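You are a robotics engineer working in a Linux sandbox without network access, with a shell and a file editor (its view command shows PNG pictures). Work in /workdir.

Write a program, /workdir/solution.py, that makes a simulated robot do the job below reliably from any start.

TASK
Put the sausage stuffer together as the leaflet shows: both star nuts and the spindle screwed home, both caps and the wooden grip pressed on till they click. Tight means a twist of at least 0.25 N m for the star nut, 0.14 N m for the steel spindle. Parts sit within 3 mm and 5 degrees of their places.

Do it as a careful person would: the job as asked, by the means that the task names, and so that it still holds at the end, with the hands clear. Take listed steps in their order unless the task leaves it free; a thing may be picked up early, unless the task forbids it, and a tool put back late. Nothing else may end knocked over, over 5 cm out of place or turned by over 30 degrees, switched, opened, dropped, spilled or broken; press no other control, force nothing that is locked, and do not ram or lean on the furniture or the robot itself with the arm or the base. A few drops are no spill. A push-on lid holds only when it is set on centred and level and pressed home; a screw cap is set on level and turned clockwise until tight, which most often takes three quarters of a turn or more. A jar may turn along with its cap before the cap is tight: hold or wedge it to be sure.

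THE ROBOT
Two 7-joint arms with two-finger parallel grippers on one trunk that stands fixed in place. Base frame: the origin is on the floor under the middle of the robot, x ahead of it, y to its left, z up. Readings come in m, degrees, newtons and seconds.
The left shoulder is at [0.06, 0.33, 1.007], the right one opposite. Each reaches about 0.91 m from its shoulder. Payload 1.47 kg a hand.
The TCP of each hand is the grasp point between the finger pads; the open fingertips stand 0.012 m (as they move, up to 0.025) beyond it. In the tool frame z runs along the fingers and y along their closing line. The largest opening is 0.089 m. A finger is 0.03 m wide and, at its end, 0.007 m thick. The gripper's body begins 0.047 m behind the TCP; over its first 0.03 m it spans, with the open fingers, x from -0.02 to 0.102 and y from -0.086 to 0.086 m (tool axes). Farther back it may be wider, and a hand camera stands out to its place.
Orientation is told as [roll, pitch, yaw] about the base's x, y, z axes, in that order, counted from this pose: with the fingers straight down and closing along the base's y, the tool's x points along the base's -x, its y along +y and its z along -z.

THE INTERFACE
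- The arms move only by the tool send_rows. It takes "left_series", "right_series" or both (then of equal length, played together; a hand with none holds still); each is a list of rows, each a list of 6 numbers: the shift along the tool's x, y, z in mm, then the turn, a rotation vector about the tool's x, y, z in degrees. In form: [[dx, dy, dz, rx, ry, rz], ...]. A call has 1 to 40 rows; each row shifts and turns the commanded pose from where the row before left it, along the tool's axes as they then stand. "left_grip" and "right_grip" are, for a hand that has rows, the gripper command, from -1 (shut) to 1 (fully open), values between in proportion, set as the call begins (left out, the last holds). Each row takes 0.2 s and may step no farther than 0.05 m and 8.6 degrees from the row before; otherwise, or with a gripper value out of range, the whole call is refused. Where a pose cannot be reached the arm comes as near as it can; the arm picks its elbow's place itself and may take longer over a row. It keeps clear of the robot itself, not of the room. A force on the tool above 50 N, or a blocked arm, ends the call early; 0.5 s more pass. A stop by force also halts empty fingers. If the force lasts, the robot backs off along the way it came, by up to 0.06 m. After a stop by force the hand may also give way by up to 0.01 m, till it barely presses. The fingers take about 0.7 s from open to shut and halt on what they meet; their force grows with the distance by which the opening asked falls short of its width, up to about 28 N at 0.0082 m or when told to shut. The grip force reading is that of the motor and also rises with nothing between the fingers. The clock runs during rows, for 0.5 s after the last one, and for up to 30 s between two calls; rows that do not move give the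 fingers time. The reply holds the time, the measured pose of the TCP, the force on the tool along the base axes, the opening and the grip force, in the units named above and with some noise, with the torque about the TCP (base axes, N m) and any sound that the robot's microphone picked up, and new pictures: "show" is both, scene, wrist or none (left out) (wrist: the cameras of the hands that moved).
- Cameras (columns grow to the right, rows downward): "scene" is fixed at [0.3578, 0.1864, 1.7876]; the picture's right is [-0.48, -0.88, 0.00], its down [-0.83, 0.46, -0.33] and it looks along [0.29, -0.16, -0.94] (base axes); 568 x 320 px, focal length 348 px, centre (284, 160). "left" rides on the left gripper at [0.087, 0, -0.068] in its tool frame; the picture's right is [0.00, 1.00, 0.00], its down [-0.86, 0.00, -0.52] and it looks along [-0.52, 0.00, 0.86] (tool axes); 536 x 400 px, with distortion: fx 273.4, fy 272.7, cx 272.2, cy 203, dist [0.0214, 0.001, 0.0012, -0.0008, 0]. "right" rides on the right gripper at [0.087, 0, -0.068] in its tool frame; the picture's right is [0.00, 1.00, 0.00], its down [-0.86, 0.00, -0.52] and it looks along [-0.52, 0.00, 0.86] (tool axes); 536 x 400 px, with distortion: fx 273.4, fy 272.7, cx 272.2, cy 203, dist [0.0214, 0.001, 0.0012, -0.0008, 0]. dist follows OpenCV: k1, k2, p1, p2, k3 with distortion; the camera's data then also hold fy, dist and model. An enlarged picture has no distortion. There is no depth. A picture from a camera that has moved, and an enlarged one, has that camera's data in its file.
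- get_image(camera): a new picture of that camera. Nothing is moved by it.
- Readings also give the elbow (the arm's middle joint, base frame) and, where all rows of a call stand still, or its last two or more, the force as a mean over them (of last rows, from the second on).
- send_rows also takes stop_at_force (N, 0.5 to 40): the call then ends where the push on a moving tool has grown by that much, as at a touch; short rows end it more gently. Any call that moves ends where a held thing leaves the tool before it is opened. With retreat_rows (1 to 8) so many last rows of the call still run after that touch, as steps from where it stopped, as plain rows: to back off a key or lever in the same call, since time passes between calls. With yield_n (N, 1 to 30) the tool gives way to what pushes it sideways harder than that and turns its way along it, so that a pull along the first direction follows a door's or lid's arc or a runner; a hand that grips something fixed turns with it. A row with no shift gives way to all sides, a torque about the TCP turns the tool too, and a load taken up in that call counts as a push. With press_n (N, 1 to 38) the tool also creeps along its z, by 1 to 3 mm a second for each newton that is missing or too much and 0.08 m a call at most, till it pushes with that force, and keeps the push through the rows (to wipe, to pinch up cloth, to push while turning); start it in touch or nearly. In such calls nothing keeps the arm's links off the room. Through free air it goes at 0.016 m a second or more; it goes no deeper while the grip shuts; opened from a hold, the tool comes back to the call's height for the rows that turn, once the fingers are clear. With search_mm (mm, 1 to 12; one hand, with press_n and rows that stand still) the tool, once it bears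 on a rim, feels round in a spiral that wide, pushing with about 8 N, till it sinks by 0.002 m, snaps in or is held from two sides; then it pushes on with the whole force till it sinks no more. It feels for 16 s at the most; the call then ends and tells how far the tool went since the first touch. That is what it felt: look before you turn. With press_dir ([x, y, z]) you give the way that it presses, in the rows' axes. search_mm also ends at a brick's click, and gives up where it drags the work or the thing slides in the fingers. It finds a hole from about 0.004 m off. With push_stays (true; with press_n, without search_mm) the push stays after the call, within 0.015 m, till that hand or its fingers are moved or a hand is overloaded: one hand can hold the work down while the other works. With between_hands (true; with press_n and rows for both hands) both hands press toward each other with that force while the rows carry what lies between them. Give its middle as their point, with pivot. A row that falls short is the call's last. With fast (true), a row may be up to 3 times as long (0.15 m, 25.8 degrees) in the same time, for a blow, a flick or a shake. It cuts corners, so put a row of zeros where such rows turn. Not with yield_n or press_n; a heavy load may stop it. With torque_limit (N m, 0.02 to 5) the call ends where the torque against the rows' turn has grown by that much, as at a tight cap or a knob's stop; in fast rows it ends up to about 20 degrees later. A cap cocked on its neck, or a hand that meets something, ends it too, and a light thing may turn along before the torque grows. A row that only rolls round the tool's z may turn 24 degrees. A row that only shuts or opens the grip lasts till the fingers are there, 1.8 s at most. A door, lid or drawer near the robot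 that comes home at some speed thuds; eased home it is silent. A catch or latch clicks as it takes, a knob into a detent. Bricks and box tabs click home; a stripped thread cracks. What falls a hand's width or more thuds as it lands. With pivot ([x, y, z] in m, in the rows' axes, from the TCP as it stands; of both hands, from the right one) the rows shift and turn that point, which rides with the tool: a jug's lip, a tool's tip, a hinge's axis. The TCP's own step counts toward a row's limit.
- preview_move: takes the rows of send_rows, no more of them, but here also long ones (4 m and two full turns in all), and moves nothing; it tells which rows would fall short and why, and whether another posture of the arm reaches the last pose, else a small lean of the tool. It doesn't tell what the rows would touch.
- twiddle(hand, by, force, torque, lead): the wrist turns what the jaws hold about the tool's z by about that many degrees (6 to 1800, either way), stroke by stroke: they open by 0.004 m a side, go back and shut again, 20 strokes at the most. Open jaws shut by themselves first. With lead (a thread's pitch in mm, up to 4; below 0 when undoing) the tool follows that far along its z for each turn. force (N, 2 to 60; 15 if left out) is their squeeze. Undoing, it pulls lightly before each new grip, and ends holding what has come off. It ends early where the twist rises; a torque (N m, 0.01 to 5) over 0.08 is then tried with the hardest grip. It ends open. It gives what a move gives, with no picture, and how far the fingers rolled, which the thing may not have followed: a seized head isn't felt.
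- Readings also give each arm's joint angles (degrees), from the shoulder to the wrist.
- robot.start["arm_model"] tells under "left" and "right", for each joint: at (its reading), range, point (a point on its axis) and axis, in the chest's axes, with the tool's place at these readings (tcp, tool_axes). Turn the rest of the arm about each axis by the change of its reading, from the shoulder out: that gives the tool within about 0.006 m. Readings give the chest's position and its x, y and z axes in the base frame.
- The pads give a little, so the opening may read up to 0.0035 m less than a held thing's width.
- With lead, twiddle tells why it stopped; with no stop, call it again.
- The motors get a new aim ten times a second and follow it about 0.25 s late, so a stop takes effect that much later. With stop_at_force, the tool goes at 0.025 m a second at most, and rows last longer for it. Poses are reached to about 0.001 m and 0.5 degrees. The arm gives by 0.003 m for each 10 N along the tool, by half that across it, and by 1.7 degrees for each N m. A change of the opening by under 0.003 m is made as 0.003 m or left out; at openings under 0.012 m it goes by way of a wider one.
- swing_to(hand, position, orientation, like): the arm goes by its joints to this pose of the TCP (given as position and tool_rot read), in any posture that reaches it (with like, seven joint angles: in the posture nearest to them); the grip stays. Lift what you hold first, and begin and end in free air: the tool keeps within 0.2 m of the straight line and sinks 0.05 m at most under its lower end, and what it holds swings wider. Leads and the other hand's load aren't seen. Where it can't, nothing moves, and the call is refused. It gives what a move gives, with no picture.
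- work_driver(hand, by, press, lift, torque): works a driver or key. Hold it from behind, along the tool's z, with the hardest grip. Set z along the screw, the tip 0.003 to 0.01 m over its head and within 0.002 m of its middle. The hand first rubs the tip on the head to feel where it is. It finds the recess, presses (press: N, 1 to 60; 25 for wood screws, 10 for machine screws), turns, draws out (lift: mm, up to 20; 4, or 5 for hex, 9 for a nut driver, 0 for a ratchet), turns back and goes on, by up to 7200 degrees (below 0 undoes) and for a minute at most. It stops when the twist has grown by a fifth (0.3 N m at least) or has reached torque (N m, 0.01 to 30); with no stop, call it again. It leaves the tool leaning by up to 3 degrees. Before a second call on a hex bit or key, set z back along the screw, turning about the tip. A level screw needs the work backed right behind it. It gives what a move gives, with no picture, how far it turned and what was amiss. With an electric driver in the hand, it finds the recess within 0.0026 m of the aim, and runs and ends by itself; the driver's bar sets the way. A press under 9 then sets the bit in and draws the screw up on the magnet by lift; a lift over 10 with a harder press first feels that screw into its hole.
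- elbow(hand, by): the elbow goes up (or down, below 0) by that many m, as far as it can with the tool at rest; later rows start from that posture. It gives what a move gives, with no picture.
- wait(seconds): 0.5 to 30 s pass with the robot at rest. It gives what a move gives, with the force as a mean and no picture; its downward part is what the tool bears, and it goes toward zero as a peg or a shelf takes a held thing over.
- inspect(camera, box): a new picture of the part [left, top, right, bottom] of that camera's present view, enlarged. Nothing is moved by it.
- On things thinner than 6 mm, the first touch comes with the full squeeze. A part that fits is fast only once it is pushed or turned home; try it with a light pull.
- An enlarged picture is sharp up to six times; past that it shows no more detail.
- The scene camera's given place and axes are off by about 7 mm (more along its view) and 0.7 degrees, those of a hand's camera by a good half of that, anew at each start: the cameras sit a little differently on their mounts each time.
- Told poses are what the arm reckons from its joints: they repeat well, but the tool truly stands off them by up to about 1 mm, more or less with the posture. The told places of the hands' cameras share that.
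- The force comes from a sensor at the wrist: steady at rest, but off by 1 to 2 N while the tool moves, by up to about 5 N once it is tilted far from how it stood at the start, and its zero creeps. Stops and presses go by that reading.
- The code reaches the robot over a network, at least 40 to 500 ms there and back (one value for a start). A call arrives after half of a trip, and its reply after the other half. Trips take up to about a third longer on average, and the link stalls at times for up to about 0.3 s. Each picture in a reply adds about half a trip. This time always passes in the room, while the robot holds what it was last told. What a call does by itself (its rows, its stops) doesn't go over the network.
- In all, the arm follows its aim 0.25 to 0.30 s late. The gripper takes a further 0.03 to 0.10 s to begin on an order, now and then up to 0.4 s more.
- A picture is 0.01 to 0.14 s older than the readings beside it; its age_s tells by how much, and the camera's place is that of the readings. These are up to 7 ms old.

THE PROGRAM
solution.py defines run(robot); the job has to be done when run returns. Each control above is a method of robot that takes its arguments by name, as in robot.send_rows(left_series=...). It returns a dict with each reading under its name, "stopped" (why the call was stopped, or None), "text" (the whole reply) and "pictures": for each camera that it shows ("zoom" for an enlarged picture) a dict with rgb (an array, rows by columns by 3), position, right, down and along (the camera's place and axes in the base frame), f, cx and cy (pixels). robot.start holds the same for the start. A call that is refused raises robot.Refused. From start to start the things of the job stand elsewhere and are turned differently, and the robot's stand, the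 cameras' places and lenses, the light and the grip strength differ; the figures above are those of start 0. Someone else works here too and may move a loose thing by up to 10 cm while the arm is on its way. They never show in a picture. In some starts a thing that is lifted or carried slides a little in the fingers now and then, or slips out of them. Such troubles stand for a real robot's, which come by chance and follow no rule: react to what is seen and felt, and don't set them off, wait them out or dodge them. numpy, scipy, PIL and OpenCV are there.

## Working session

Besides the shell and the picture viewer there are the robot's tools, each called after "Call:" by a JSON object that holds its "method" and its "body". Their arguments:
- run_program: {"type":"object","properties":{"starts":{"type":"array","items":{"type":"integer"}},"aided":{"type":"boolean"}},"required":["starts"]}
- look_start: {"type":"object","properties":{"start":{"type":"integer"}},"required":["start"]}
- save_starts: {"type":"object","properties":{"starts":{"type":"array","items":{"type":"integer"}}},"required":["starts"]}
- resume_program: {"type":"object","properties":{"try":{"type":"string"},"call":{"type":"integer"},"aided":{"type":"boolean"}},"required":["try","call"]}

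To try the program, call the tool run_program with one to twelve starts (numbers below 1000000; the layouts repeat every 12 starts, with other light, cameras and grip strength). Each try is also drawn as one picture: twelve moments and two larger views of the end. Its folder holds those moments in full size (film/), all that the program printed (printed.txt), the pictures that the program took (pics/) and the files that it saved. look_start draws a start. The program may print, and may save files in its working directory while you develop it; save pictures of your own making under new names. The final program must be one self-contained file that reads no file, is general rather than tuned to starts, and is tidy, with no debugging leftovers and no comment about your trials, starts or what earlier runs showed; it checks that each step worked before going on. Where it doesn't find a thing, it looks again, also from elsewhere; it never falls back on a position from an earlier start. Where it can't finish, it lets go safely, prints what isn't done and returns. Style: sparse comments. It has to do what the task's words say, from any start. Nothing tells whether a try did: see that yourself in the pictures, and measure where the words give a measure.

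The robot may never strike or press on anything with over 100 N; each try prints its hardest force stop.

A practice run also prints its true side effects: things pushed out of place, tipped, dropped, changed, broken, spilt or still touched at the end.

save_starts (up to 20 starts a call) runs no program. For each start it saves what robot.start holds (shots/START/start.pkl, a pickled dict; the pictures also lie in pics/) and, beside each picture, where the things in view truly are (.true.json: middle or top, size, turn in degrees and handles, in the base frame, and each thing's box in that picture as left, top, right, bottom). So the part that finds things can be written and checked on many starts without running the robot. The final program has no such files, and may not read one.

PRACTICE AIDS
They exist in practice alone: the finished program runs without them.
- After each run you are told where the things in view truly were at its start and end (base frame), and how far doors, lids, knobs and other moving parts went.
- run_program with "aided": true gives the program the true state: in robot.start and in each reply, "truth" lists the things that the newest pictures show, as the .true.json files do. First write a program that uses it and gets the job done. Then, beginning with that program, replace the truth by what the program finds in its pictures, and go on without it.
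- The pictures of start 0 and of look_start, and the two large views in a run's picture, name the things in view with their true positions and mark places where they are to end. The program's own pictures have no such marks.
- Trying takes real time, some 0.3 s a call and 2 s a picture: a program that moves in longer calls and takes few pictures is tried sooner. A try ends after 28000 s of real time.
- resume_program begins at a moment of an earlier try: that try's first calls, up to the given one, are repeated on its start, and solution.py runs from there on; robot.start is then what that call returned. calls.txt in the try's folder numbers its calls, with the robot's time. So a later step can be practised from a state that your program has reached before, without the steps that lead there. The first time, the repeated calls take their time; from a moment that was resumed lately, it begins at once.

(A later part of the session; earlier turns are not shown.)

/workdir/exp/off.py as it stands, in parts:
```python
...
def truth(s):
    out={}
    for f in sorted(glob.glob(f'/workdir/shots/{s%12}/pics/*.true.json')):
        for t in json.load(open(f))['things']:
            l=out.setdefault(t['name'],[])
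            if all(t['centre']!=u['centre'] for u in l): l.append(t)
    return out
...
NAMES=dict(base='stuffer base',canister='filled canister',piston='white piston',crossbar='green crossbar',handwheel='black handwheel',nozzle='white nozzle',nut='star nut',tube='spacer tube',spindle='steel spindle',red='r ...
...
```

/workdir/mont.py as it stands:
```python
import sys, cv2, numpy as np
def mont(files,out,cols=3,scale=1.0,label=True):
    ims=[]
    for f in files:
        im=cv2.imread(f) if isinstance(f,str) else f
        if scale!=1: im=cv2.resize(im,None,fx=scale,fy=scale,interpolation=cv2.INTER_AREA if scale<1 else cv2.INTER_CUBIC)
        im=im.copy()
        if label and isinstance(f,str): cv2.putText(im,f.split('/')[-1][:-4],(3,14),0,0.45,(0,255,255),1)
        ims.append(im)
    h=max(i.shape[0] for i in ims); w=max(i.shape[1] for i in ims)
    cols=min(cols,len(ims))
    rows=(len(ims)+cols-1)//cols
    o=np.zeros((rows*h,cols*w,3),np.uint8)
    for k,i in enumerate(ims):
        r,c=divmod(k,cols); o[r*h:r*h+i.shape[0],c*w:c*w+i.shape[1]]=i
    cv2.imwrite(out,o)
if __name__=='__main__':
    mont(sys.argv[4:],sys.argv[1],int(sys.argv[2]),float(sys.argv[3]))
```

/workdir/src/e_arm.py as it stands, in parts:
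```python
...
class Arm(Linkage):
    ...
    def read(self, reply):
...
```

```bash
cd /workdir && cat src/e_arm.py src/f_bench.py
```

```text
# ---------------------------------------------------------------- arms

UPPER, FORE, WRIST = mm(52.5, 0, 293), mm(-77.5, 0, 342.5), mm(-76, 0, 246.8)
LIMITS = np.radians([[-175, -116, -175, -3, -175, -95, -175], [175, 118, 175, 181, 175, 178, 175]])
STRETCH = 0.643
OPEN = 88.8 * MM
PICTURE = np.array([536, 400])
MOUNT = frame([-0.5175, 0, 0.8557], [-0.8557, 0, -0.5175], mm(86.54, 0, -67.7))
DOWN = np.diag([-1.0, 1.0, -1.0])


def steps(poses, length=0.04, degrees=8.0):
    path = []
    for A, B in zip(poses, poses[1:]):
        distance, rotation = gap(A, B)
        count = int(np.ceil(max(distance / length, rotation / degrees, 1e-9)))
        path += [between(A, B, (i + 1) / count) for i in range(count)]
    return path


class Linkage:
    """Kinematics of one arm; joint angles in radians, all counted the right-handed way."""

    def __init__(self, shoulder):
        self.shoulder = shoulder

    def forward(self, q):
        R, p = np.eye(3), self.shoulder
        points, axes = [], []
        for j, (c, s) in enumerate(zip(np.cos(q), np.sin(q))):
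            points.append(p)
            axes.append(R[:, 2 - j % 2])
            R = R @ ([[c, 0, s], [0, 1, 0], [-s, 0, c]] if j % 2 else [[c, -s, 0], [s, c, 0], [0, 0, 1]])
            p = p + R @ {2: UPPER, 3: FORE, 5: WRIST}.get(j, np.zeros(3))
        return pose(R * [-1, -1, 1], p), np.array(points), np.array(axes)

    def follow(self, q, path):
        """The postures that the arm takes along a path, or None where it would fall short."""
        postures = []
        for T in path:
            for _ in range(15):
                now, points, axes = self.forward(q)
                error = np.r_[T[:3, 3] - now[:3, 3], 0.2 * rotvec(T[:3, :3] @ now[:3, :3].T)]
                if norm(error) < 0.3 * MM:
                    break
                J = np.c_[np.cross(axes, now[:3, 3] - points), 0.2 * axes]
                q = q + J @ np.linalg.solve(J.T @ J + 5e-5 * np.eye(6), error)
            if norm(error) > MM or (q < LIMITS[0] + 0.08).any() or (q > LIMITS[1] - 0.08).any():
                return None
            postures.append(q)
        return postures

    def strain(self, q4, q5, q6, q7, elbow, wrist):
        reach = wrist - self.shoulder
        sideways = unit(np.cross(Z, reach)) * np.sign(self.shoulder[1])
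        raised = unit(Z - unit(reach) * unit(reach)[..., 2:])
        swivel = np.arctan2(dot(elbow - self.shoulder, sideways), dot(elbow - self.shoulder, raised))
        by_trunk = np.clip((0.30 - norm(reach[..., :2])) / 0.03, 0, 3) * np.clip((0.08 - reach[..., 2]) / 0.04, 0, 3)
        return (((swivel - 0.03) / 0.9) ** 2 + (q5 / 2.0) ** 4 + (q7 / 2.6) ** 8 + np.exp(-(q6 / 0.25) ** 2)
                + (q6 < 0) * (0.7 + (q6 / 1.2) ** 4) + (q6 / 2.5) ** 8 + (q4 / 2.8) ** 16 + by_trunk
                + np.exp((norm(reach) - STRETCH) / 0.006))

    def solve(self, poses):
        """The easiest posture for each pose and its strain, which is infinite out of reach."""
        poses = np.reshape(poses, (-1, 4, 4))
        rolls = np.radians(np.arange(-160, 161, 10))
        outward = np.einsum("nij,kj->nki", poses[:, :3, :3], level(-np.degrees(rolls)))
        wrists = (poses[:, :3, 3] - WRIST[2] * poses[:, :3, 2])[:, None] + WRIST[0] * outward
        lengths = norm(wrists - self.shoulder)
        n, k = np.nonzero((lengths < STRETCH) & (lengths > 0.2))
        a, b, length = norm(UPPER), norm(FORE), lengths[n, k]
        line = (wrists[n, k] - self.shoulder) / length[:, None]
        fore = np.arccos((length ** 2 + b * b - a * a) / (2 * length * b)) - np.arctan(FORE[0] / FORE[2])
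        upper = np.arccos((length ** 2 + a * a - b * b) / (2 * length * a)) + np.arctan(UPPER[0] / UPPER[2])
        A, B = dot(poses[n, :3, 2], line), dot(outward[n, k], line)
        solvable = np.tile(np.flatnonzero(np.hypot(A, B) > np.abs(np.cos(fore))), 2)
        n, k, line, fore, upper, A, B = (v[solvable] for v in (n, k, line, fore, upper, A, B))
        z, u = poses[n, :3, 2], outward[n, k]
        q6 = np.arctan2(B, A) + np.repeat([-1, 1], len(n) // 2) * np.arccos(np.cos(fore) / np.hypot(A, B))
        forearm = np.cos(q6)[:, None] * z + np.sin(q6)[:, None] * u
        hinge, knuckle = unit(np.cross(line, forearm)), np.cross(u, z)
        q5 = np.arctan2(dot(knuckle, np.cross(forearm, hinge)), dot(knuckle, hinge))
        arm = np.cos(upper)[:, None] * line - np.sin(upper)[:, None] * np.cross(hinge, line)
        elbow = self.shoulder + UPPER[2] * arm + UPPER[0] * np.cross(hinge, arm)
        strain = self.strain(fore + upper, q5, q6, rolls[k], elbow, wrists[n, k])
        order = np.argsort(strain)
        best = order[np.unique(n[order], return_index=True)[1]]
        best = best[strain[best] < 7]
        arm, hinge = arm[best], hinge[best]
        pivot = unit(np.cross(Z, arm))
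        pivot *= np.sign(dot(pivot, hinge))[:, None]
        costs, postures = np.full(len(poses), np.inf), np.zeros((len(poses), 7))
        costs[n[best]] = strain[best]
        postures[n[best]] = np.c_[np.arctan2(-pivot[:, 0], pivot[:, 1]), np.arctan2(dot(arm, np.cross(pivot, Z)), arm[:, 2]),
                                  np.arctan2(dot(hinge, np.cross(arm, pivot)), dot(hinge, pivot)),
                                  (fore + upper)[best], q5[best], q6[best], rolls[k[best]]]
        return costs, postures

    def cost(self, poses):
        flat = np.reshape(poses, (-1, 4, 4))
        _, first, same = np.unique(flat.reshape(-1, 16).round(4) @ np.sqrt(np.arange(2, 18) + 0.3), True, True)
        costs = [self.solve(flat[chunk])[0] for chunk in np.array_split(first, len(first) // 4000 + 1)]
        return np.concatenate(costs)[same].reshape(np.shape(poses)[:-2])

    def drawn_in(self, T):
        """The pose, moved toward the shoulder as far as the reach demands."""
        for _ in range(40):
            reach = T[:3, 3] - WRIST[2] * T[:3, 2] - self.shoulder
            if np.hypot(reach @ T[:3, 2], norm(np.cross(reach, T[:3, 2])) + WRIST[0]) < STRETCH - 0.008:
                break
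            T = shift(-0.005 * unit(reach * [1, 1, 0])) @ T
        return T


class Arm(Linkage):
    def __init__(self, robot, side):
        sign = 1 if side == "left" else -1
        super().__init__(np.array(robot.start["chest position"]) + [0.06, 0.33 * sign, 0])
        self.robot, self.side = robot, side
        self.signs = np.array([-sign, 1, -sign, 1, -sign, 1, -1])
        self.rest = frame(-Z, level(20 * sign - 90), self.shoulder + 0.34 * level(20 * sign) + 0.1 * Z)
        self.mount = MOUNT
        self.held = self.hold = None
        self.sounds = []
        self.read(robot.start)
        self.aim = self.tool

    def read(self, reply):
        rotation = Rotation.from_euler("xyz", reply[self.side + "_tool_rot"], degrees=True)
        self.tool = pose(rotation.as_matrix() @ DOWN, reply[self.side + "_position"])
        self.q = np.radians(reply[self.side + "_joint angles"]) * self.signs
        self.force, self.torque = np.array(reply[self.side + "_force"]), np.array(reply[self.side + "_torque"])
        self.width, self.squeeze = reply[self.side + "_gripper_width"], reply[self.side + "_grasp_force"]
        self.sounds += [str(value) for key, value in reply.items() if "sound" in key or "heard" in key]
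        return reply

    def call(self, control, **arguments):
        reply = self.read(getattr(self.robot, control)(hand=self.side, **arguments))
        self.aim = self.tool
        return reply

    def run(self, path, opening=None, **options):
        """Sends a path of poses as rows. Gives the reason for a stop, if there was one."""
        if opening is not None:
            options[self.side + "_grip"] = float(np.clip(2 * opening / OPEN - 1, -1, 1))
        for i in range(0, len(path), 40):
            rows = []
            for T in path[i:i + 40]:
                step = inv(self.aim) @ T
                rows.append(np.r_[step[:3, 3] / MM, np.degrees(rotvec(step))].round(4).tolist())
                self.aim = T
            stopped = self.read(self.robot.send_rows(**{self.side + "_series": rows}, **options))["stopped"]
            distance, rotation = gap(self.aim, self.tool)
            lost = stopped or "press_n" in options or "yield_n" in options or distance > 8 * MM or rotation > 4
            self.aim = between(self.aim, self.tool, 1.0 if lost else 0.25)
            if stopped:
                return stopped
        return None

    def move(self, *poses, length=0.04, degrees=8.0, **options):
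        return self.run(steps([self.aim, *poses], length, degrees), **options)

    def glide(self, *poses, **options):
        stopped = self.move(*poses, **options)
        if stopped:
            raise Trouble(f"the {self.side} arm was stopped: {stopped}")

    def jaws(self, opening):
        self.run([self.aim], opening)

    def settle(self):
        self.read(self.robot.wait(seconds=0.5))

    def swing(self, T):
        """Goes by the joints into the easiest posture for a pose high in free air, in stages if need be."""
        goal = self.solve(T)[1][0]
        for count in (1, 2, 4):
            first, start = self.q, self.aim
            try:
                for share in (np.arange(count) + 1) / count:
                    q = first + (goal - first) * share
                    stage = pose(self.forward(q)[0][:3, :3], between(start, T, share)[:3, 3])
                    angles = Rotation.from_matrix(stage[:3, :3] @ DOWN).as_euler("xyz", degrees=True)
                    if self.call("swing_to", position=stage[:3, 3].tolist(), orientation=angles.tolist(),
                                 like=np.degrees(q * self.signs).tolist())["stopped"]:
                        return False
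                return True
            except self.robot.Refused:
                continue
        return False

    def snap(self, box):
        return self.robot.inspect(camera=self.side, box=[float(v) for v in box])["pictures"]["zoom"]

    def view_of(self, picture):
        tool = pose((camera_of(picture) @ inv(MOUNT))[:3, :3], self.tool[:3, 3])
        screens = [(finger_shape(round(self.width / MM / 0.4) * 0.4), tool)]
        if self.held:
            screens.append((self.held.shape, tool @ self.hold))
        return View(picture, tool @ self.mount, screens)

    def look(self, points, margin=12 * MM):
        """An enlarged view of the points, or None if they are out of sight."""
        p = apply(inv(self.tool @ self.mount), points)
        p = p[p[:, 2] > 0.03]
        uv = PICTURE / 2 + [4, 3] + 273 * p[:, :2] / p[:, 2:]
        within = ((uv > 5) & (uv < PICTURE - 5)).all(1)
        if not within.any():
            return None
        uv, pad = uv[within], 273 * margin / p[within, 2:]
        low, high = (uv - pad).min(0), (uv + pad).max(0)
        half = PICTURE / 2 * np.clip(((high - low) / PICTURE).max(), 1 / 6, 0.97)
        middle = np.clip((low + high) / 2, half, PICTURE - half)
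        return self.view_of(self.snap([*(middle - half), *(middle + half)]))

    def panorama(self):
        """The whole view at twice the resolution, pieced together from four enlargements."""
        size = 2 * PICTURE - 40
        whole = {"f": 546.0, "cx": size[0] / 2 + 8, "cy": size[1] / 2 + 6}
        canvas = np.zeros((*size[::-1], 3), np.float32)
        filled = np.zeros(size[::-1], bool)
        for corner in np.array([(0, 0), (1, 0), (0, 1), (1, 1)]) * PICTURE * 0.48:
            tile = self.snap([*corner, *(corner + PICTURE * 0.52)])
            k = whole["f"] / tile["f"]
            warp = np.c_[k * np.eye(2), [whole[c] - 0.5 - k * (tile[c] - 0.5) for c in ("cx", "cy")]]
            piece = cv2.warpAffine(tile["rgb"].astype(np.float32), warp, size, borderMode=cv2.BORDER_REPLICATE) + 1
            covers = cv2.warpAffine(np.ones(tile["rgb"].shape[:2]), warp, size) > 0.99
            if (covers & filled).any():
                piece *= canvas[covers & filled].mean(0) / piece[covers & filled].mean(0)
            canvas[covers] = piece[covers]
            filled |= covers
        return self.view_of({**tile, **whole, "rgb": np.clip(canvas, 0, 255).astype(np.uint8)})


# ---------------------------------------------------------------- the bench

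TABLE, BOARD_TOP = 0.720, 0.728
CELL, CORNER, CELLS = 1.5 * MM, np.array([-0.24, -0.66]), np.array([500, 880])


def lattice(*ranges):
    return np.stack(np.meshgrid(*ranges, indexing="ij"), -1).reshape(-1, len(ranges))


def disc(radius):
    span = np.arange(-int(radius), int(radius) + 1)
    return (np.hypot(span, span[:, None]) <= radius).astype(np.uint8)


def raised(points, height):
    return np.c_[points[:, :2], np.broadcast_to(height, len(points))]


class Bench:
    """What is known of the table: its boards, the parts on it, and a relief of all their heights."""

    def __init__(self, origin, parts):
        self.origin, self.back, self.parts = origin, inv(origin), parts
        self.boards = []
        self.places = apply(origin, raised(CORNER + CELL * lattice(*map(np.arange, CELLS)), 0))
        self.floor = np.full(CELLS, TABLE, np.float32)
        self.fixed, self.bed = self.floor.copy(), self.floor.copy()
        self.barred = np.zeros(CELLS, bool)

    def cells(self, points):
        index = np.clip((apply(self.back, points)[..., :2] - CORNER) / CELL + 0.5, 0, CELLS - 1).astype(int)
        return index[..., 0], index[..., 1]

    def group(self, part, T):
        """The shapes and poses of a part at this pose and of all that is fitted to it."""
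        return [(part.shape, T)] + [pair for p in self.parts if p.parent is part for pair in self.group(p, T @ p.place)]

    def others(self, *parts):
        return [(p.shape, p.pose) for p in self.parts if p.root not in parts and p.root.place is not None]

    def heights(self, things):
        heights = self.fixed.copy()
        for shape, T in things:
            points = apply(T, shape.dense)
            np.maximum.at(heights, self.cells(points), points[:, 2].astype(np.float32))
        return cv2.morphologyEx(heights, cv2.MORPH_CLOSE, None)

    def plan_view(self, views, colour, height, wanted):
        """For each cell of the table: how well the views agree that the colour is there at this height."""
        points = raised(self.places, cv2.dilate(self.floor, np.ones((15, 15))).ravel() + height)[wanted.ravel()]
        likes = np.array([view.lookup(view.likeness(colour), points) for view in views])
        likely = likes.max(0) > 0.2
        seen = np.array([view.shows(points[likely]) for view in views])
        plan = np.zeros(CELLS, np.float32)
        plan.flat[np.flatnonzero(wanted)[likely]] = (likes[:, likely] * seen).sum(0) / np.maximum(seen.sum(0), 1.5)
        return plan

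    def guesses(self, part, views, wanted):
        """Poses at which the part's colour patch, seen from above, matches the views."""
        found = []
        for tilt in part.tilts:
            rest = turn(Y, tilt)
            rest[2, 3] = -apply(rest, part.shape.cloud)[:, 2].min()
            skin = part.shape.skin[(part.shape.colours == part.colour) & (part.shape.skin[:, 1] @ rest[2, :3] > 0.3)]
            top = apply(rest, skin[~part.shape.hides(skin[:, 0] + MM * skin[:, 1], 10 * rest[2, :3]), 0])
            middle = top.mean(0)
            plan = self.plan_view(views, part.colour, middle[2], wanted)
            size = int(norm(top - middle).max() / CELL) + 5
            span = 360 if tilt else part.folds and 360 / part.folds
            for yaw in spread(span / np.clip(150 / size, 3, 15)) * span:
                patch = np.zeros((2 * size + 1, 2 * size + 1), np.float32)
                index = (apply(turn(Z, yaw), top - middle)[:, :2] / CELL + size + 0.5).astype(int)
                patch[index[:, 0], index[:, 1]] = 1
                patch = cv2.morphologyEx(patch, cv2.MORPH_CLOSE, disc(2))
                rim = cv2.dilate(patch, disc(4)) - cv2.dilate(patch, disc(1))
                match = cv2.filter2D(plan, -1, patch / patch.sum() - 0.8 * rim / rim.sum())
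                for _ in range(3 if span else 10):
                    i, j = np.unravel_index(match.argmax(), CELLS)
                    spot = raised(self.places[[match.argmax()]], self.floor[i, j])[0]
                    found.append((match[i, j], pose(self.origin[:3, :3], spot) @ turn(Z, yaw) @ shift(-middle * [1, 1, 0]) @ rest))
                    match[max(i - 8, 0):i + 9, max(j - 8, 0):j + 9] = -1
        best = max(score for score, _ in found)
        return [T for score, T in found if score > max(0.1, best * (0.6 if part.colour != "steel" else 0.35))]

    def settled(self, shape, T):
        """The pose, tipped and lowered till it lies on what is under it."""
        centre, leans = apply(T, shape.centroid), np.radians(lattice(*[np.arange(-15, 15.1, 0.75)] * 2))
        points = apply(T, shape.dense)
        points = thinned(points[points[:, 2] < points[:, 2].min() + 15 * MM], 1500)
        sunk = self.bed[self.cells(points)] - points[:, 2]
        lifts = (sunk - leans @ (points - centre)[:, :2].T).max(1)
        best = np.argmin(lifts + 2 * MM * norm(leans))
        return nudged(T, np.array([0, 0, lifts[best], leans[best, 1], -leans[best, 0], 0]), centre)

    def rested(self, part, T, views, screens):
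        """Fits a part as it would come to lie, unless a free fit is clearly better. Gives support and pose."""
        def fitted(start, firmness):
            support, motion = refine(self.group(part, start), views, firmness, screens)
            return support, motion @ start

        free_support, free = fitted(T, leeway([5, 5, 4], [6, 6, 10]))
        support, T = 0.0, free
        for _ in range(2):
            tilt = angle(T[:3, 2], Z)
            excess = min(tilt - np.array(part.tilts), key=abs)
            T = turn(np.cross(T[:3, 2], Z) + 1e-9 * X, excess, apply(T, part.shape.middle)) @ T
            support, T = fitted(self.settled(part.shape, T), leeway([5, 5, 0.3], [0.3, 0.3, 10]))
        return (free_support, free) if free_support > 1.12 * support else (support, T)

    def keyed(self, part, T, views, screens):
        """Turns a nearly symmetric part so that its pins lie where the views show them."""
        if not part.key:
            return T
        pins, count = part.key
        turned = [T @ turn(Z, 360 * k / count) for k in range(count)]
        self.keys = scores = [scan([(pins, P)], np.zeros((1, 3)), views, [(part.shape, P), *screens])[0] for P in turned]
        return turned[np.argmax(scores)]

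    def agreement(self, part, T, views, screens):
        """The share of the part's visible surface that shows its colour."""
        skin = thinned(part.shape.skin[part.shape.colours == part.colour], 600)
        points, normals = apply(T, skin[:, 0] + 0.3 * MM * skin[:, 1]), skin[:, 1] @ T[:3, :3].T
        points = points[normals[:, 2] > (0.3 if part.colour == "steel" else -0.5)]
        likes = np.concatenate([view.lookup(view.likeness(part.colour), points[view.shows(points, [(part.shape, T), *screens])])
                                for view in views])
        return likes.sum() / (len(likes) + 1)

    def seek(self, part, views):
        """The best pose for a part among the cells that nothing known takes up, or None."""
        screens = self.others(part)
        taken = (self.heights(screens) > self.fixed + 2 * MM) | self.barred
        offsets = lattice(*[np.linspace(-1, 1, 9) * (3 * MM + part.shape.radius / 12)] * 2, np.arange(-8, 9, 4) * MM)

        def nearest(T, count=4):
            return sorted(views, key=lambda view: norm(view.eye - T[:3, 3]))[:count]

        trials = [(*scan([(part.shape, T)], offsets, nearest(T, 2)), T) for T in self.guesses(part, views, ~taken)]
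        trials = [(score, motion @ T) for score, motion, T in sorted(trials, key=lambda trial: -trial[0])]
        tried, results = [], [(0.0, None)]
        for _, T in trials:
            if len(tried) < 6 and all(np.greater(gap(T, other), (12 * MM, 20)).any() for other in tried):
                tried.append(T)
                support, T = self.rested(part, T, nearest(T), screens)
                results.append((support * np.sqrt(self.agreement(part, T, nearest(T), screens)), T))
        self.results = sorted(results, key=lambda result: -result[0])
        score, T = max(results, key=lambda result: result[0])
        return self.keyed(part, T, views, screens) if score > 0.15 else None

    def map_boards(self, views):
        for _ in range(2):
            T = self.seek(Part("board", BOARD, "blue", 2), views)
            if T is None:
                raise Trouble("a board was not found")
            self.boards.append(T if T[:3, 0] @ self.origin[:3, 1] < 0 else T @ turn(Z, 180))
            on_it = (np.abs(apply(inv(T), raised(self.places, TABLE))[:, :2]) < BOARD.cloud.max(0)[:2]).all(1)
            self.floor.flat[on_it] = self.fixed.flat[on_it] = BOARD_TOP
            self.barred.flat[on_it] = True
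        self.boards.sort(key=lambda T: T[:3, 3] @ self.origin[:3, 1])
        self.bed = self.heights([(CRADLE, self.boards[1])])
        self.fixed = self.heights(zip((PEGS, CRADLE), self.boards))

    def map_leaflet(self, views):
        """Enters the standing leaflet as a ramp that rises behind the near edge of its white face."""
        flat = apply(self.back, self.places)[:, :2]
        behind = ((flat[:, 0] > 0.12) & (np.abs(flat[:, 1]) < 0.45)).reshape(CELLS)
        white = cv2.morphologyEx(np.uint8(self.plan_view(views, "white", 0, behind) > 0.25), cv2.MORPH_CLOSE, disc(5))
        for contour in cv2.findContours(white, cv2.RETR_EXTERNAL, cv2.CHAIN_APPROX_SIMPLE)[0]:
            hull = CORNER + CELL * cv2.approxPolyDP(cv2.convexHull(contour), 3, True)[:, 0, ::-1]
            a, b = max(zip(hull, np.roll(hull, -1, 0)), key=lambda side: side[1][1] - side[0][1])
            if norm(b - a) > 0.11:
                along = unit(b - a)
                depth = (flat - a) @ [along[1], -along[0]] + 5 * MM
                under = (depth > 0) & (np.abs((flat - (a + b) / 2) @ along) < max(0.43 - norm(b - a) / 2, 0.22))
                self.fixed.flat[under] = TABLE + np.minimum(0.02 + 1.4 * depth[under], 0.27)
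        self.fixed.flat[(flat[:, 0] < -0.15) & (flat[:, 1] > 0.5)] = TABLE + 0.3
        self.barred = cv2.dilate(np.uint8((self.fixed > BOARD_TOP + MM) & (self.floor < BOARD_TOP - MM)), disc(8)) > 0
```

```bash
cd /workdir && cat exp/off.py exp/t6.py exp/e6.py check.py; cat shots/0/pics/*scene*.true.json | head -c 3000
```

```text
import pickle,json,glob,sys,time,os
for f in sorted(glob.glob('/workdir/src/*.py')): exec(compile(open(f).read(),f,'exec'))
sys.path.insert(0,'/workdir')
from mont import mont
np.set_printoptions(precision=2,suppress=True,linewidth=200)
def truth(s):
    out={}
    for f in sorted(glob.glob(f'/workdir/shots/{s%12}/pics/*.true.json')):
        for t in json.load(open(f))['things']:
            l=out.setdefault(t['name'],[])
            if all(t['centre']!=u['centre'] for u in l): l.append(t)
    return out
def mkview(e,mount): return View(e['pic'],e['T']@mount,[(finger_shape(round(e['w']/MM/.4)*.4),e['T'])])
def calib(es):
    vs=[View(e['pic'],MOUNT) for e in es]
    g=lattice(np.arange(-15,15.1,1.5),np.arange(-15,15.1,1.5),np.arange(-28,28.1,2))@MOUNT[:3,:3].T*MM
    sc,T1=scan([(FINGER_EDGES,np.eye(4))],g,vs)
    sup,m=refine([(FINGER_EDGES,T1)],vs,leeway([10]*3,[1]*3),reaches=(1.5,1.5,1,1,.6,.6,.4,.4),sway=1e-5)
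    return inv(m@T1)@MOUNT,sc,sup
NAMES=dict(base='stuffer base',canister='filled canister',piston='white piston',crossbar='green crossbar',handwheel='black handwheel',nozzle='white nozzle',nut='star nut',tube='spacer tube',spindle='steel spindle',red='red wheel cap',vent='yellow vent cap',grip='wooden grip')
def tname(p): return next(v for k,v in NAMES.items() if k in p.name)
def origin(s): return turn(Z,{3:45,11:45,5:-45}.get(s%12,0))+np.pad(np.array({3:[.4595,.4735],11:[.4595,.4735],5:[.5795,-.3535],0:[.66,.06]}.get(s%12,[.66,.11]))[:,None],((0,2),(3,0)))
def load(s):
    log=pickle.load(open(f'/workdir/data/s{s}.pkl','rb'));f=f'/workdir/data/m{s}.pkl'
    if not os.path.exists(f):
        pickle.dump({a:calib([e for e in log if e['tag']=='pan' and e['arm']==a])[0] for a in {e['arm'] for e in log if 'arm' in e}},open(f,'wb'))
    m=pickle.load(open(f,'rb'))
    return [mkview(e,m[e['arm']]) for e in log if e['tag']=='pan'],log
def draw(v,group,im=None,col=(0,255,0),screens=()):
    if im is None: im=v.rgb[:,:,::-1].copy()
    for x,y in v.pixels(v.edges(group,screens)[0]): cv2.circle(im,(int(x*8),int(y*8)),5,col,-1,cv2.LINE_AA,3)
    return im
def bench(s):
    d=pickle.load(open(f'/workdir/data/b{s}.pkl','rb'));b=Bench(d['origin'],make_parts());b.floor,b.fixed,b.boards=d['floor'],d['fixed'],d['boards'];b.bed=np.minimum(np.where(b.floor>.725,b.fixed,b.floor),.736)
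    for p,(n,T) in zip(b.parts,d['places']): p.place=T
    return b
def crop(v,group,r=70,k=3,screens=()):
    c=v.pixels(apply(group[0][1],group[0][0].middle));M=np.c_[k*np.eye(2),k*(r-c)];im=cv2.warpAffine(v.rgb[:,:,::-1],M,(2*r*k,2*r*k),flags=cv2.INTER_CUBIC)
    for x,y in (v.pixels(v.edges(group,screens,200)[0])-c+r)*k: cv2.circle(im,(int(x*8),int(y*8)),5,(0,255,0),-1,cv2.LINE_AA,3)
    return im
exec(open('/workdir/exp/off.py').read())
cv2.setNumThreads(1)
for s in map(int,sys.argv[1:]):
    vs,log=load(s);tr=truth(s);b=Bench(origin(s),make_parts());t=time.time()
    b.map_boards(vs);b.map_leaflet(vs);E=[];txt=''
    for p in b.parts:
        p.place=b.seek(p,vs)
        if p.place is None: txt+=f' {p.name} NOT FOUND {b.results[0][0]:.2f};';continue
        c=apply(p.pose,p.shape.middle);u=min(tr[tname(p)],key=lambda u:norm(c-u['centre']));e=(c-u['centre'])*1e3;E.append(e)
        alt=[r[0] for r in b.results if r[1] is not None and min(norm(apply(r[1],p.shape.middle)-w['centre']) for w in tr[tname(p)])>.008]
        tilt=angle(p.pose[:3,2],Z);tilt=abs(tilt-90) if 'noz' in p.name else tilt;yaw=(heading(p.pose[:3,0])-u['yaw']+180)%360-180
        txt+=f' {p.name[:4]} {b.results[0][0]:.2f}'+(f'/{max(alt):.2f}' if alt else '')
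        if p.key: txt+=f' key{max(b.keys):.2f}/{np.median(sorted(b.keys)[:-1]):.2f}'
        if norm(e-np.median(E,0))>1.8 or abs(tilt-u['tilt'])>2.5 or (p.folds==1 and abs(yaw)>3): txt+=f" <<{e} tilt {tilt:.0f}/{u['tilt']} yaw {yaw:.0f}>>"
        txt+=';'
    print(s,'bias',np.median(E,0),'board z',[round(T[2,3]*1e3,1).item() for T in b.boards],f'{time.time()-t:.0f}s',txt,flush=True)
    h=b.heights(b.others());cv2.imwrite(f'v/h{s}.png',cv2.applyColorMap(np.uint8(255*np.sqrt(np.clip((h-.72)/.3,0,1)))[::-1,::-1],cv2.COLORMAP_TURBO))
    pickle.dump(dict(origin=b.origin,floor=b.floor,fixed=b.fixed,boards=b.boards,places=[(p.name,p.place) for p in b.parts]),open(f'data/b{s}.pkl','wb'))
import pickle
def run(robot):
    arms=[Arm(robot,'left'),Arm(robot,'right')];out=open('out.txt','w');log=[]
    def P(*a): print(*a,file=out,flush=True)
    def L(tag,a,v): log.append(dict(tag=tag,arm=a.side,pic=dict(rgb=v.rgb,f=v.f,cx=v.centre[0]+.5,cy=v.centre[1]+.5),T=v.screens[0][1],w=a.width))
    def go(a,T):
        c,q=a.solve(T);P('ik',gap(a.forward(q[0])[0],T))
        for mode in (0,1):
            path=steps([a.aim,T])
            if mode:
                path=steps([a.aim]+[pose(a.forward(a.q+(q[0]-a.q)*s)[0][:3,:3],between(a.aim,T,s)[:3,3]) for s in (.2,.4,.6,.8)]+[T])
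            qs=a.follow(a.q,path)
            if qs and np.abs(qs[-1]-q[0])[3:].max()<1.0:
                a.run(path);P(mode,np.degrees(q[0]).round(),np.degrees(qs[-1]).round(),np.degrees(a.q).round(),gap(a.forward(a.q)[0],a.tool));return
        P('swing',a.swing(T),np.degrees(q[0]).round(),np.degrees(a.q).round())
    for a in arms:
        up=a.aim.copy();up[2,3]=1.1;a.move(a.drawn_in(up))
    for a in sorted(arms,key=lambda a:-a.tool[1,3]*a.shoulder[1]): go(a,a.rest)
    r=robot.get_image(camera='scene');log.append(dict(tag='scene',pic=r['pictures']['scene'],truth=r['truth']))
    b=[np.array(t['centre']) for n in ('canister board','press parts board') for t in r['truth']+robot.start['truth'] if t['name']==n];b=[b[0],b[-1]]
    last=None;far=np.cross(Z,unit(b[1]-b[0]))
    for s in (-.12,.2,.55,.85,1.12):
        tg=b[0]+(b[1]-b[0])*s-far*.04;tg[2]=.72
        C=[];pen=[]
        for az in range(0,360,15):
            for tilt in (1,10,20,30,40):
                for roll in range(-180,180,20):
                    z=level(az)*np.sin(np.radians(tilt))-Z*np.cos(np.radians(tilt))
                    C.append(frame(z,-level(az),tg-z*.43/-z[2])@turn(Z,roll)@inv(MOUNT));pen.append((tilt/20)**2+2*abs(C[-1][:3,1]@far))
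        C=np.array(C);cs=np.array([a.cost(C)+pen for a in arms]);i,j=np.unravel_index(cs.argmin(),cs.shape);a=arms[i]
        if last and last is not a: go(last,last.rest)
        last=a;go(a,C[j]);a.settle();P(a.side,a.tool[:3,3],cs.min())
        L('pan',a,a.panorama())
        for sg in (-1,1):
            L('finger',a,a.look(apply(a.tool,np.array([mm(x,sg*y,z) for x in (-15,16) for y in (44,52) for z in (-18,12)])),.008))
    log.append(dict(tag='truth',truth=robot.get_image(camera=a.side)['truth']))
    pickle.dump(log,open('log.pkl','wb'))
import symtable,builtins,sys,ast,re
src=open(sys.argv[1] if len(sys.argv)>1 else 'solution.py').read();t=symtable.symtable(src,'s','exec')
top={s.get_name() for s in t.get_symbols() if s.is_assigned() or s.is_imported()}
def walk(b):
    for s in b.get_symbols():
        if s.is_global() and s.get_name() not in top and not hasattr(builtins,s.get_name()): print('UNDEFINED',s.get_name(),'in',b.get_name())
    for c in b.get_children(): walk(c)
walk(t)
tree=ast.parse(src);stored={n.attr for n in ast.walk(tree) if isinstance(n,ast.Attribute) and isinstance(n.ctx,ast.Store)}|{n.name for n in ast.walk(tree) if isinstance(n,ast.FunctionDef)}|{n.id for n in ast.walk(tree) if isinstance(n,ast.Name) and isinstance(n.ctx,ast.Store)}
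for n in ast.walk(tree):
    if isinstance(n,ast.Attribute) and isinstance(n.value,ast.Name) and n.value.id in('self','arm','part','bench','view') and n.attr not in stored: print('NO ATTR',n.value.id,n.attr,n.lineno)
if len(sys.argv)>2:
    for n in top|{n.name for n in ast.walk(tree) if isinstance(n,ast.FunctionDef)}:
        if len(re.findall(r'\b'+n+r'\b',src))<2: print('unused',n)
print(len(src.splitlines()),'lines')
{"time_s": 0.0, "things": [{"name": "stuffer base", "centre": [0.759, 0.051, 0.805], "size": [0.22, 0.136, 0.169], "yaw": -94.0, "tilt": 0, "foot_top_z": [0.72, 0.889], "box": [222, 110, 301, 174]}, {"name": "filled canister", "centre": [0.697, 0.355, 0.778], "size": [0.086, 0.136, 0.1], "yaw": -90.0, "tilt": 0, "foot_top_z": [0.728, 0.828], "box": [159, 174, 198, 225]}, {"name": "white nozzle", "centre": [0.721, 0.452, 0.74], "size": [0.034, 0.087, 0.034], "yaw": -51.0, "tilt": 6, "foot_top_z": [0.719, 0.762], "box": [131, 198, 163, 218]}, {"name": "white piston", "centre": [0.56, 0.186, 0.744], "size": [0.079, 0.079, 0.036], "yaw": -179.0, "tilt": 9, "foot_top_z": [0.72, 0.768], "box": [238, 203, 264, 229]}, {"name": "green crossbar", "centre": [0.655, -0.195, 0.744], "size": [0.194, 0.03, 0.032], "yaw": -90.0, "tilt": 0, "foot_top_z": [0.728, 0.76], "box": [315, 118, 371, 152]}, {"name": "spacer tube", "centre": [0.73, -0.155, 0.793], "size": [0.018, 0.018, 0.13], "yaw": -90.0, "tilt": 0, "foot_top_z": [0.728, 0.858], "box": [318, 101, 328, 125]}, {"name": "spacer tube", "centre": [0.73, -0.225, 0.793], "size": [0.018, 0.018, 0.13], "yaw": -90.0, "tilt": 0, "foot_top_z": [0.728, 0.858], "box": [336, 92, 348, 116]}, {"name": "black handwheel", "centre": [0.6, 0.455, 0.741], "size": [0.09, 0.09, 0.026], "yaw": -90.0, "tilt": 0, "foot_top_z": [0.728, 0.754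], "box": [147, 231, 179, 263]}, {"name": "star nut", "centre": [0.58, -0.111, 0.738], "size": [0.04, 0.04, 0.02], "yaw": -90.0, "tilt": 0, "foot_top_z": [0.728, 0.748], "box": [327, 158, 339, 172]}, {"name": "star nut", "centre": [0.58, -0.183, 0.738], "size": [0.04, 0.04, 0.02], "yaw": -90.0, "tilt": 0, "foot_top_z": [0.728, 0.748], "box": [346, 148, 358, 161]}, {"name": "yellow vent cap", "centre": [0.809, -0.315, 0.733], "size": [0.014, 0.014, 0.026], "yaw": 130.0, "tilt": 0, "foot_top_z": [0.72, 0.746]}, {"name": "steel spindle", "centre": [0.659, -0.355, 0.741], "size": [0.032, 0.032, 0.11], "yaw": -27.0, "tilt": 82, "foot_top_z": [0.714, 0.767], "box": [367, 106, 401, 116]}, {"name": "red wheel cap", "centre": [0.529, -0.25, 0.731], "size": [0.022, 0.022, 0.018], "yaw": 92.0, "tilt": 86, "foot_top_z": [0.716, 0.746], "box": [373, 156, 382, 163]}, {"name": "wooden grip", "centre": [0.616, -0.309, 0.748], "size": [0.021, 0.021, 0.04], "yaw": 1.0, "tilt": 0, "foot_top_z": [0.728, 0.768], "box": [376, 123, 384, 133]}, {"name": "press parts board", "centre": [0.66, -0.235, 0.739], "size": [0.31, 0.23, 0.038], "yaw": -90.0, "tilt": 0, "foot_top_z": [0.72, 0.758], "box": [295, 83, 410, 180]}, {"name": "canister board", "centre": [0.66, 0.355, 0.728], "size": [0.31, 0.23, 0.016], "yaw": -90.0, "tilt": 0, "foot_top_z": [0.72, 0.736], "box": [126, 159, 242, 273]}]}
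```

View /workdir/start0/pics/000_scene.png

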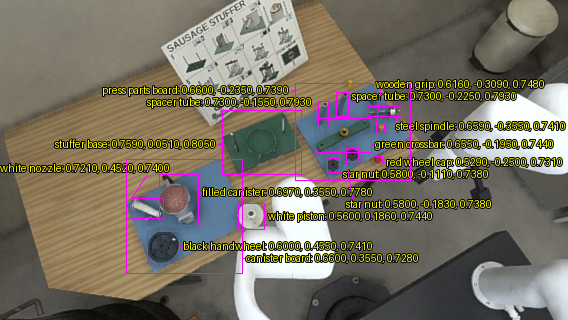

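```bash
cd /workdir && ls v pics runs exp data && python3 - <<'E'
exec(open('exp/off.py').read())
for s in range(12):
    t=truth(s);print(s,end=' ')
    for k,n in NAMES.items():
        for u in t.get(n,[]): print(f"{k[:4]}({u['centre'][0]:.3f},{u['centre'][1]:.3f}"+(f",y{u['yaw']:.0f}" if k in('base','canister','crossbar','nozzle','spindle','handwheel') else '')+(f",t{u['tilt']}" if u['tilt'] else '')+')',end=' ')
    print()
E
```

```text
data:
b0.pkl
b11.pkl
b2.pkl
b3.pkl
b4.pkl
b5.pkl
b7.pkl
b8.pkl
m0.pkl
m11.pkl
m2.pkl
m3.pkl
m4.pkl
m5.pkl
m7.pkl
m8.pkl
s0.pkl
s1.pkl
s10.pkl
s11.pkl
s2.pkl
s3.pkl
s4.pkl
s5.pkl
s6.pkl
s7.pkl
s8.pkl
s9.pkl

exp:
cal1.py
cal2.py
cal3.py
cal4.pkl
cal4.py
cal5.py
d1.py
d2.py
d3.py
d4.py
dims.py
e1.py
e2.py
e3.py
e4.py
e5.py
e6.py
lib.py
lib0.py
lib1.py
matches.pkl
obs.pkl
off.py
t1.py
t2.py
t3.py
t4.py
t5.py
t6.py
t7.py
t8.py
vis0.py

pics:

runs:
002_start1
003_start9
005_start9
006_start4
007_start4
008_start8
009_start4
010_start0
010_start1
010_start10
010_start11
010_start2
010_start3
010_start4
010_start5
010_start6
010_start7
010_start8
010_start9
011_start9
012_start0
012_start1
012_start10
012_start11
012_start2
012_start3
012_start4
012_start5
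012_start6
012_start7
012_start8

v:
a.png
b.png
c.png
h0.png
h11.png
h2.png
h3.png
h4.png
h5.png
h7.png
h8.png
scenes.png
0 base(0.759,0.051,y-94) cani(0.697,0.355,y-90) pist(0.560,0.186,t9) cros(0.655,-0.195,y-90) hand(0.600,0.455,y-90) nozz(0.721,0.452,y-51,t6) nut(0.580,-0.111) nut(0.580,-0.183) tube(0.730,-0.155) tube(0.730,-0.225) spin(0.659,-0.355,y-27,t82) red(0.529,-0.250,t86) vent(0.809,-0.315) grip(0.616,-0.309) 
1 base(0.727,0.121,y-91) cani(0.697,0.405,y-90) pist(0.557,0.302) cros(0.655,-0.145,y-90) hand(0.600,0.505,y-90) nozz(0.772,0.490,y-105,t1) nut(0.599,-0.020,t3) nut(0.567,-0.121) tube(0.730,-0.105) tube(0.730,-0.175) spin(0.705,-0.260,y147,t82) red(0.580,-0.198) vent(0.698,-0.201) grip(0.550,-0.264) 
2 base(0.781,0.125,y-91) cani(0.695,0.412,y-90) pist(0.550,0.246,t10) cros(0.658,-0.142,y-89) hand(0.598,0.512,y-90) nozz(0.730,0.517,y-128,t6) nut(0.558,-0.030) nut(0.583,-0.131) tube(0.733,-0.102) tube(0.734,-0.172) spin(0.765,-0.297,y5,t82) red(0.615,-0.197) vent(0.647,-0.288) grip(0.572,-0.227) 
3 base(0.504,0.512,y59) cani(0.277,0.708,y-45) pist(0.344,0.599) cros(0.636,0.290,y-45) hand(0.138,0.711,y-45) nozz(0.220,0.799,y-45) nut(0.688,0.474) nut(0.552,0.290) tube(0.661,0.371) tube(0.711,0.322) spin(0.785,0.219,y-45) red(0.597,0.146,t86) vent(0.820,0.329) grip(0.684,0.114) 
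4 base(0.659,0.084,y164) cani(0.697,0.405,y-90) pist(0.555,0.307) cros(0.655,-0.145,y-90) hand(0.565,0.498,y92) nozz(0.720,0.510,y-90) nut(0.553,-0.069) nut(0.580,-0.133) tube(0.730,-0.105) tube(0.730,-0.175) spin(0.555,-0.320,y67,t76) red(0.580,-0.198) vent(0.655,-0.280) grip(0.552,-0.242) 
5 base(0.611,-0.394,y-27) cani(0.815,-0.171,y-135) pist(0.629,-0.172) cros(0.396,-0.530,y-135) hand(0.817,-0.031,y-135) nozz(0.903,-0.120,y67,t17) nut(0.398,-0.409) nut(0.312,-0.444,t3) tube(0.478,-0.555) tube(0.428,-0.604) spin(0.304,-0.533,y144,t82) red(0.487,-0.498) vent(0.304,-0.627) grip(0.237,-0.549) 
6 base(0.659,0.096,y9) cani(0.682,0.399,y-88) pist(0.553,0.277) cros(0.655,-0.145,y-90) hand(0.582,0.496,y-88) nozz(0.713,0.511,y138,t6) nut(0.828,-0.058) nut(0.535,-0.128,t3) tube(0.730,-0.105) tube(0.730,-0.175) spin(0.551,-0.307,y135,t76) red(0.695,-0.158) vent(0.804,-0.310) grip(0.754,-0.251) 
7 base(0.738,0.110,y-105) cani(0.692,0.411,y-88) pist(0.563,0.294) cros(0.652,-0.132,y86) hand(0.592,0.509,y-88) nozz(0.766,0.508,y68,t10) nut(0.729,-0.051) nut(0.546,-0.102) tube(0.730,-0.105) tube(0.730,-0.175) spin(0.632,-0.293,y-94,t82) red(0.527,-0.042,t86) vent(0.693,-0.262) grip(0.561,-0.290) 
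8 base(0.688,0.111,y-90) cani(0.697,0.405,y-90) pist(0.553,0.370) cros(0.655,-0.145,y-90) hand(0.600,0.505,y-90) nozz(0.800,0.451,y-173,t6) nut(0.532,-0.074,t3) nut(0.591,-0.186) tube(0.730,-0.105) tube(0.730,-0.175) spin(0.664,-0.298,y48,t82) red(0.548,-0.242) vent(0.738,-0.299) grip(0.808,-0.238) 
9 base(0.715,0.110,y-90) cani(0.696,0.408,y-88) pist(0.571,0.259) cros(0.817,-0.018,y-88) hand(0.595,0.505,y-88) nozz(0.715,0.514,y-88) nut(0.553,-0.025,t3) nut(0.563,-0.124) tube(0.731,-0.107) tube(0.732,-0.177) spin(0.717,-0.253,y120,t82) red(0.671,-0.147) vent(0.631,-0.300) grip(0.815,-0.308) 
10 base(0.687,0.103,y-88) cani(0.687,0.402,y-91) pist(0.617,0.282) cros(0.655,-0.145,y-90) hand(0.593,0.504,y-91) nozz(0.713,0.506,y-91) nut(0.585,-0.120) nut(0.709,-0.048) tube(0.730,-0.105) tube(0.730,-0.175) spin(0.555,-0.294,y117,t76) red(0.547,-0.049) vent(0.692,-0.242) grip(0.761,-0.260) 
11 base(0.476,0.501,y62) cani(0.277,0.708,y-45) pist(0.273,0.544) cros(0.658,0.297,y133) hand(0.151,0.641,y63) nozz(0.216,0.811,y-158,t6) nut(0.692,0.468) nut(0.547,0.232) tube(0.661,0.371) tube(0.711,0.322) spin(0.748,0.173,y16,t82) red(0.605,0.252) vent(0.645,0.140) grip(0.665,0.174) 
```

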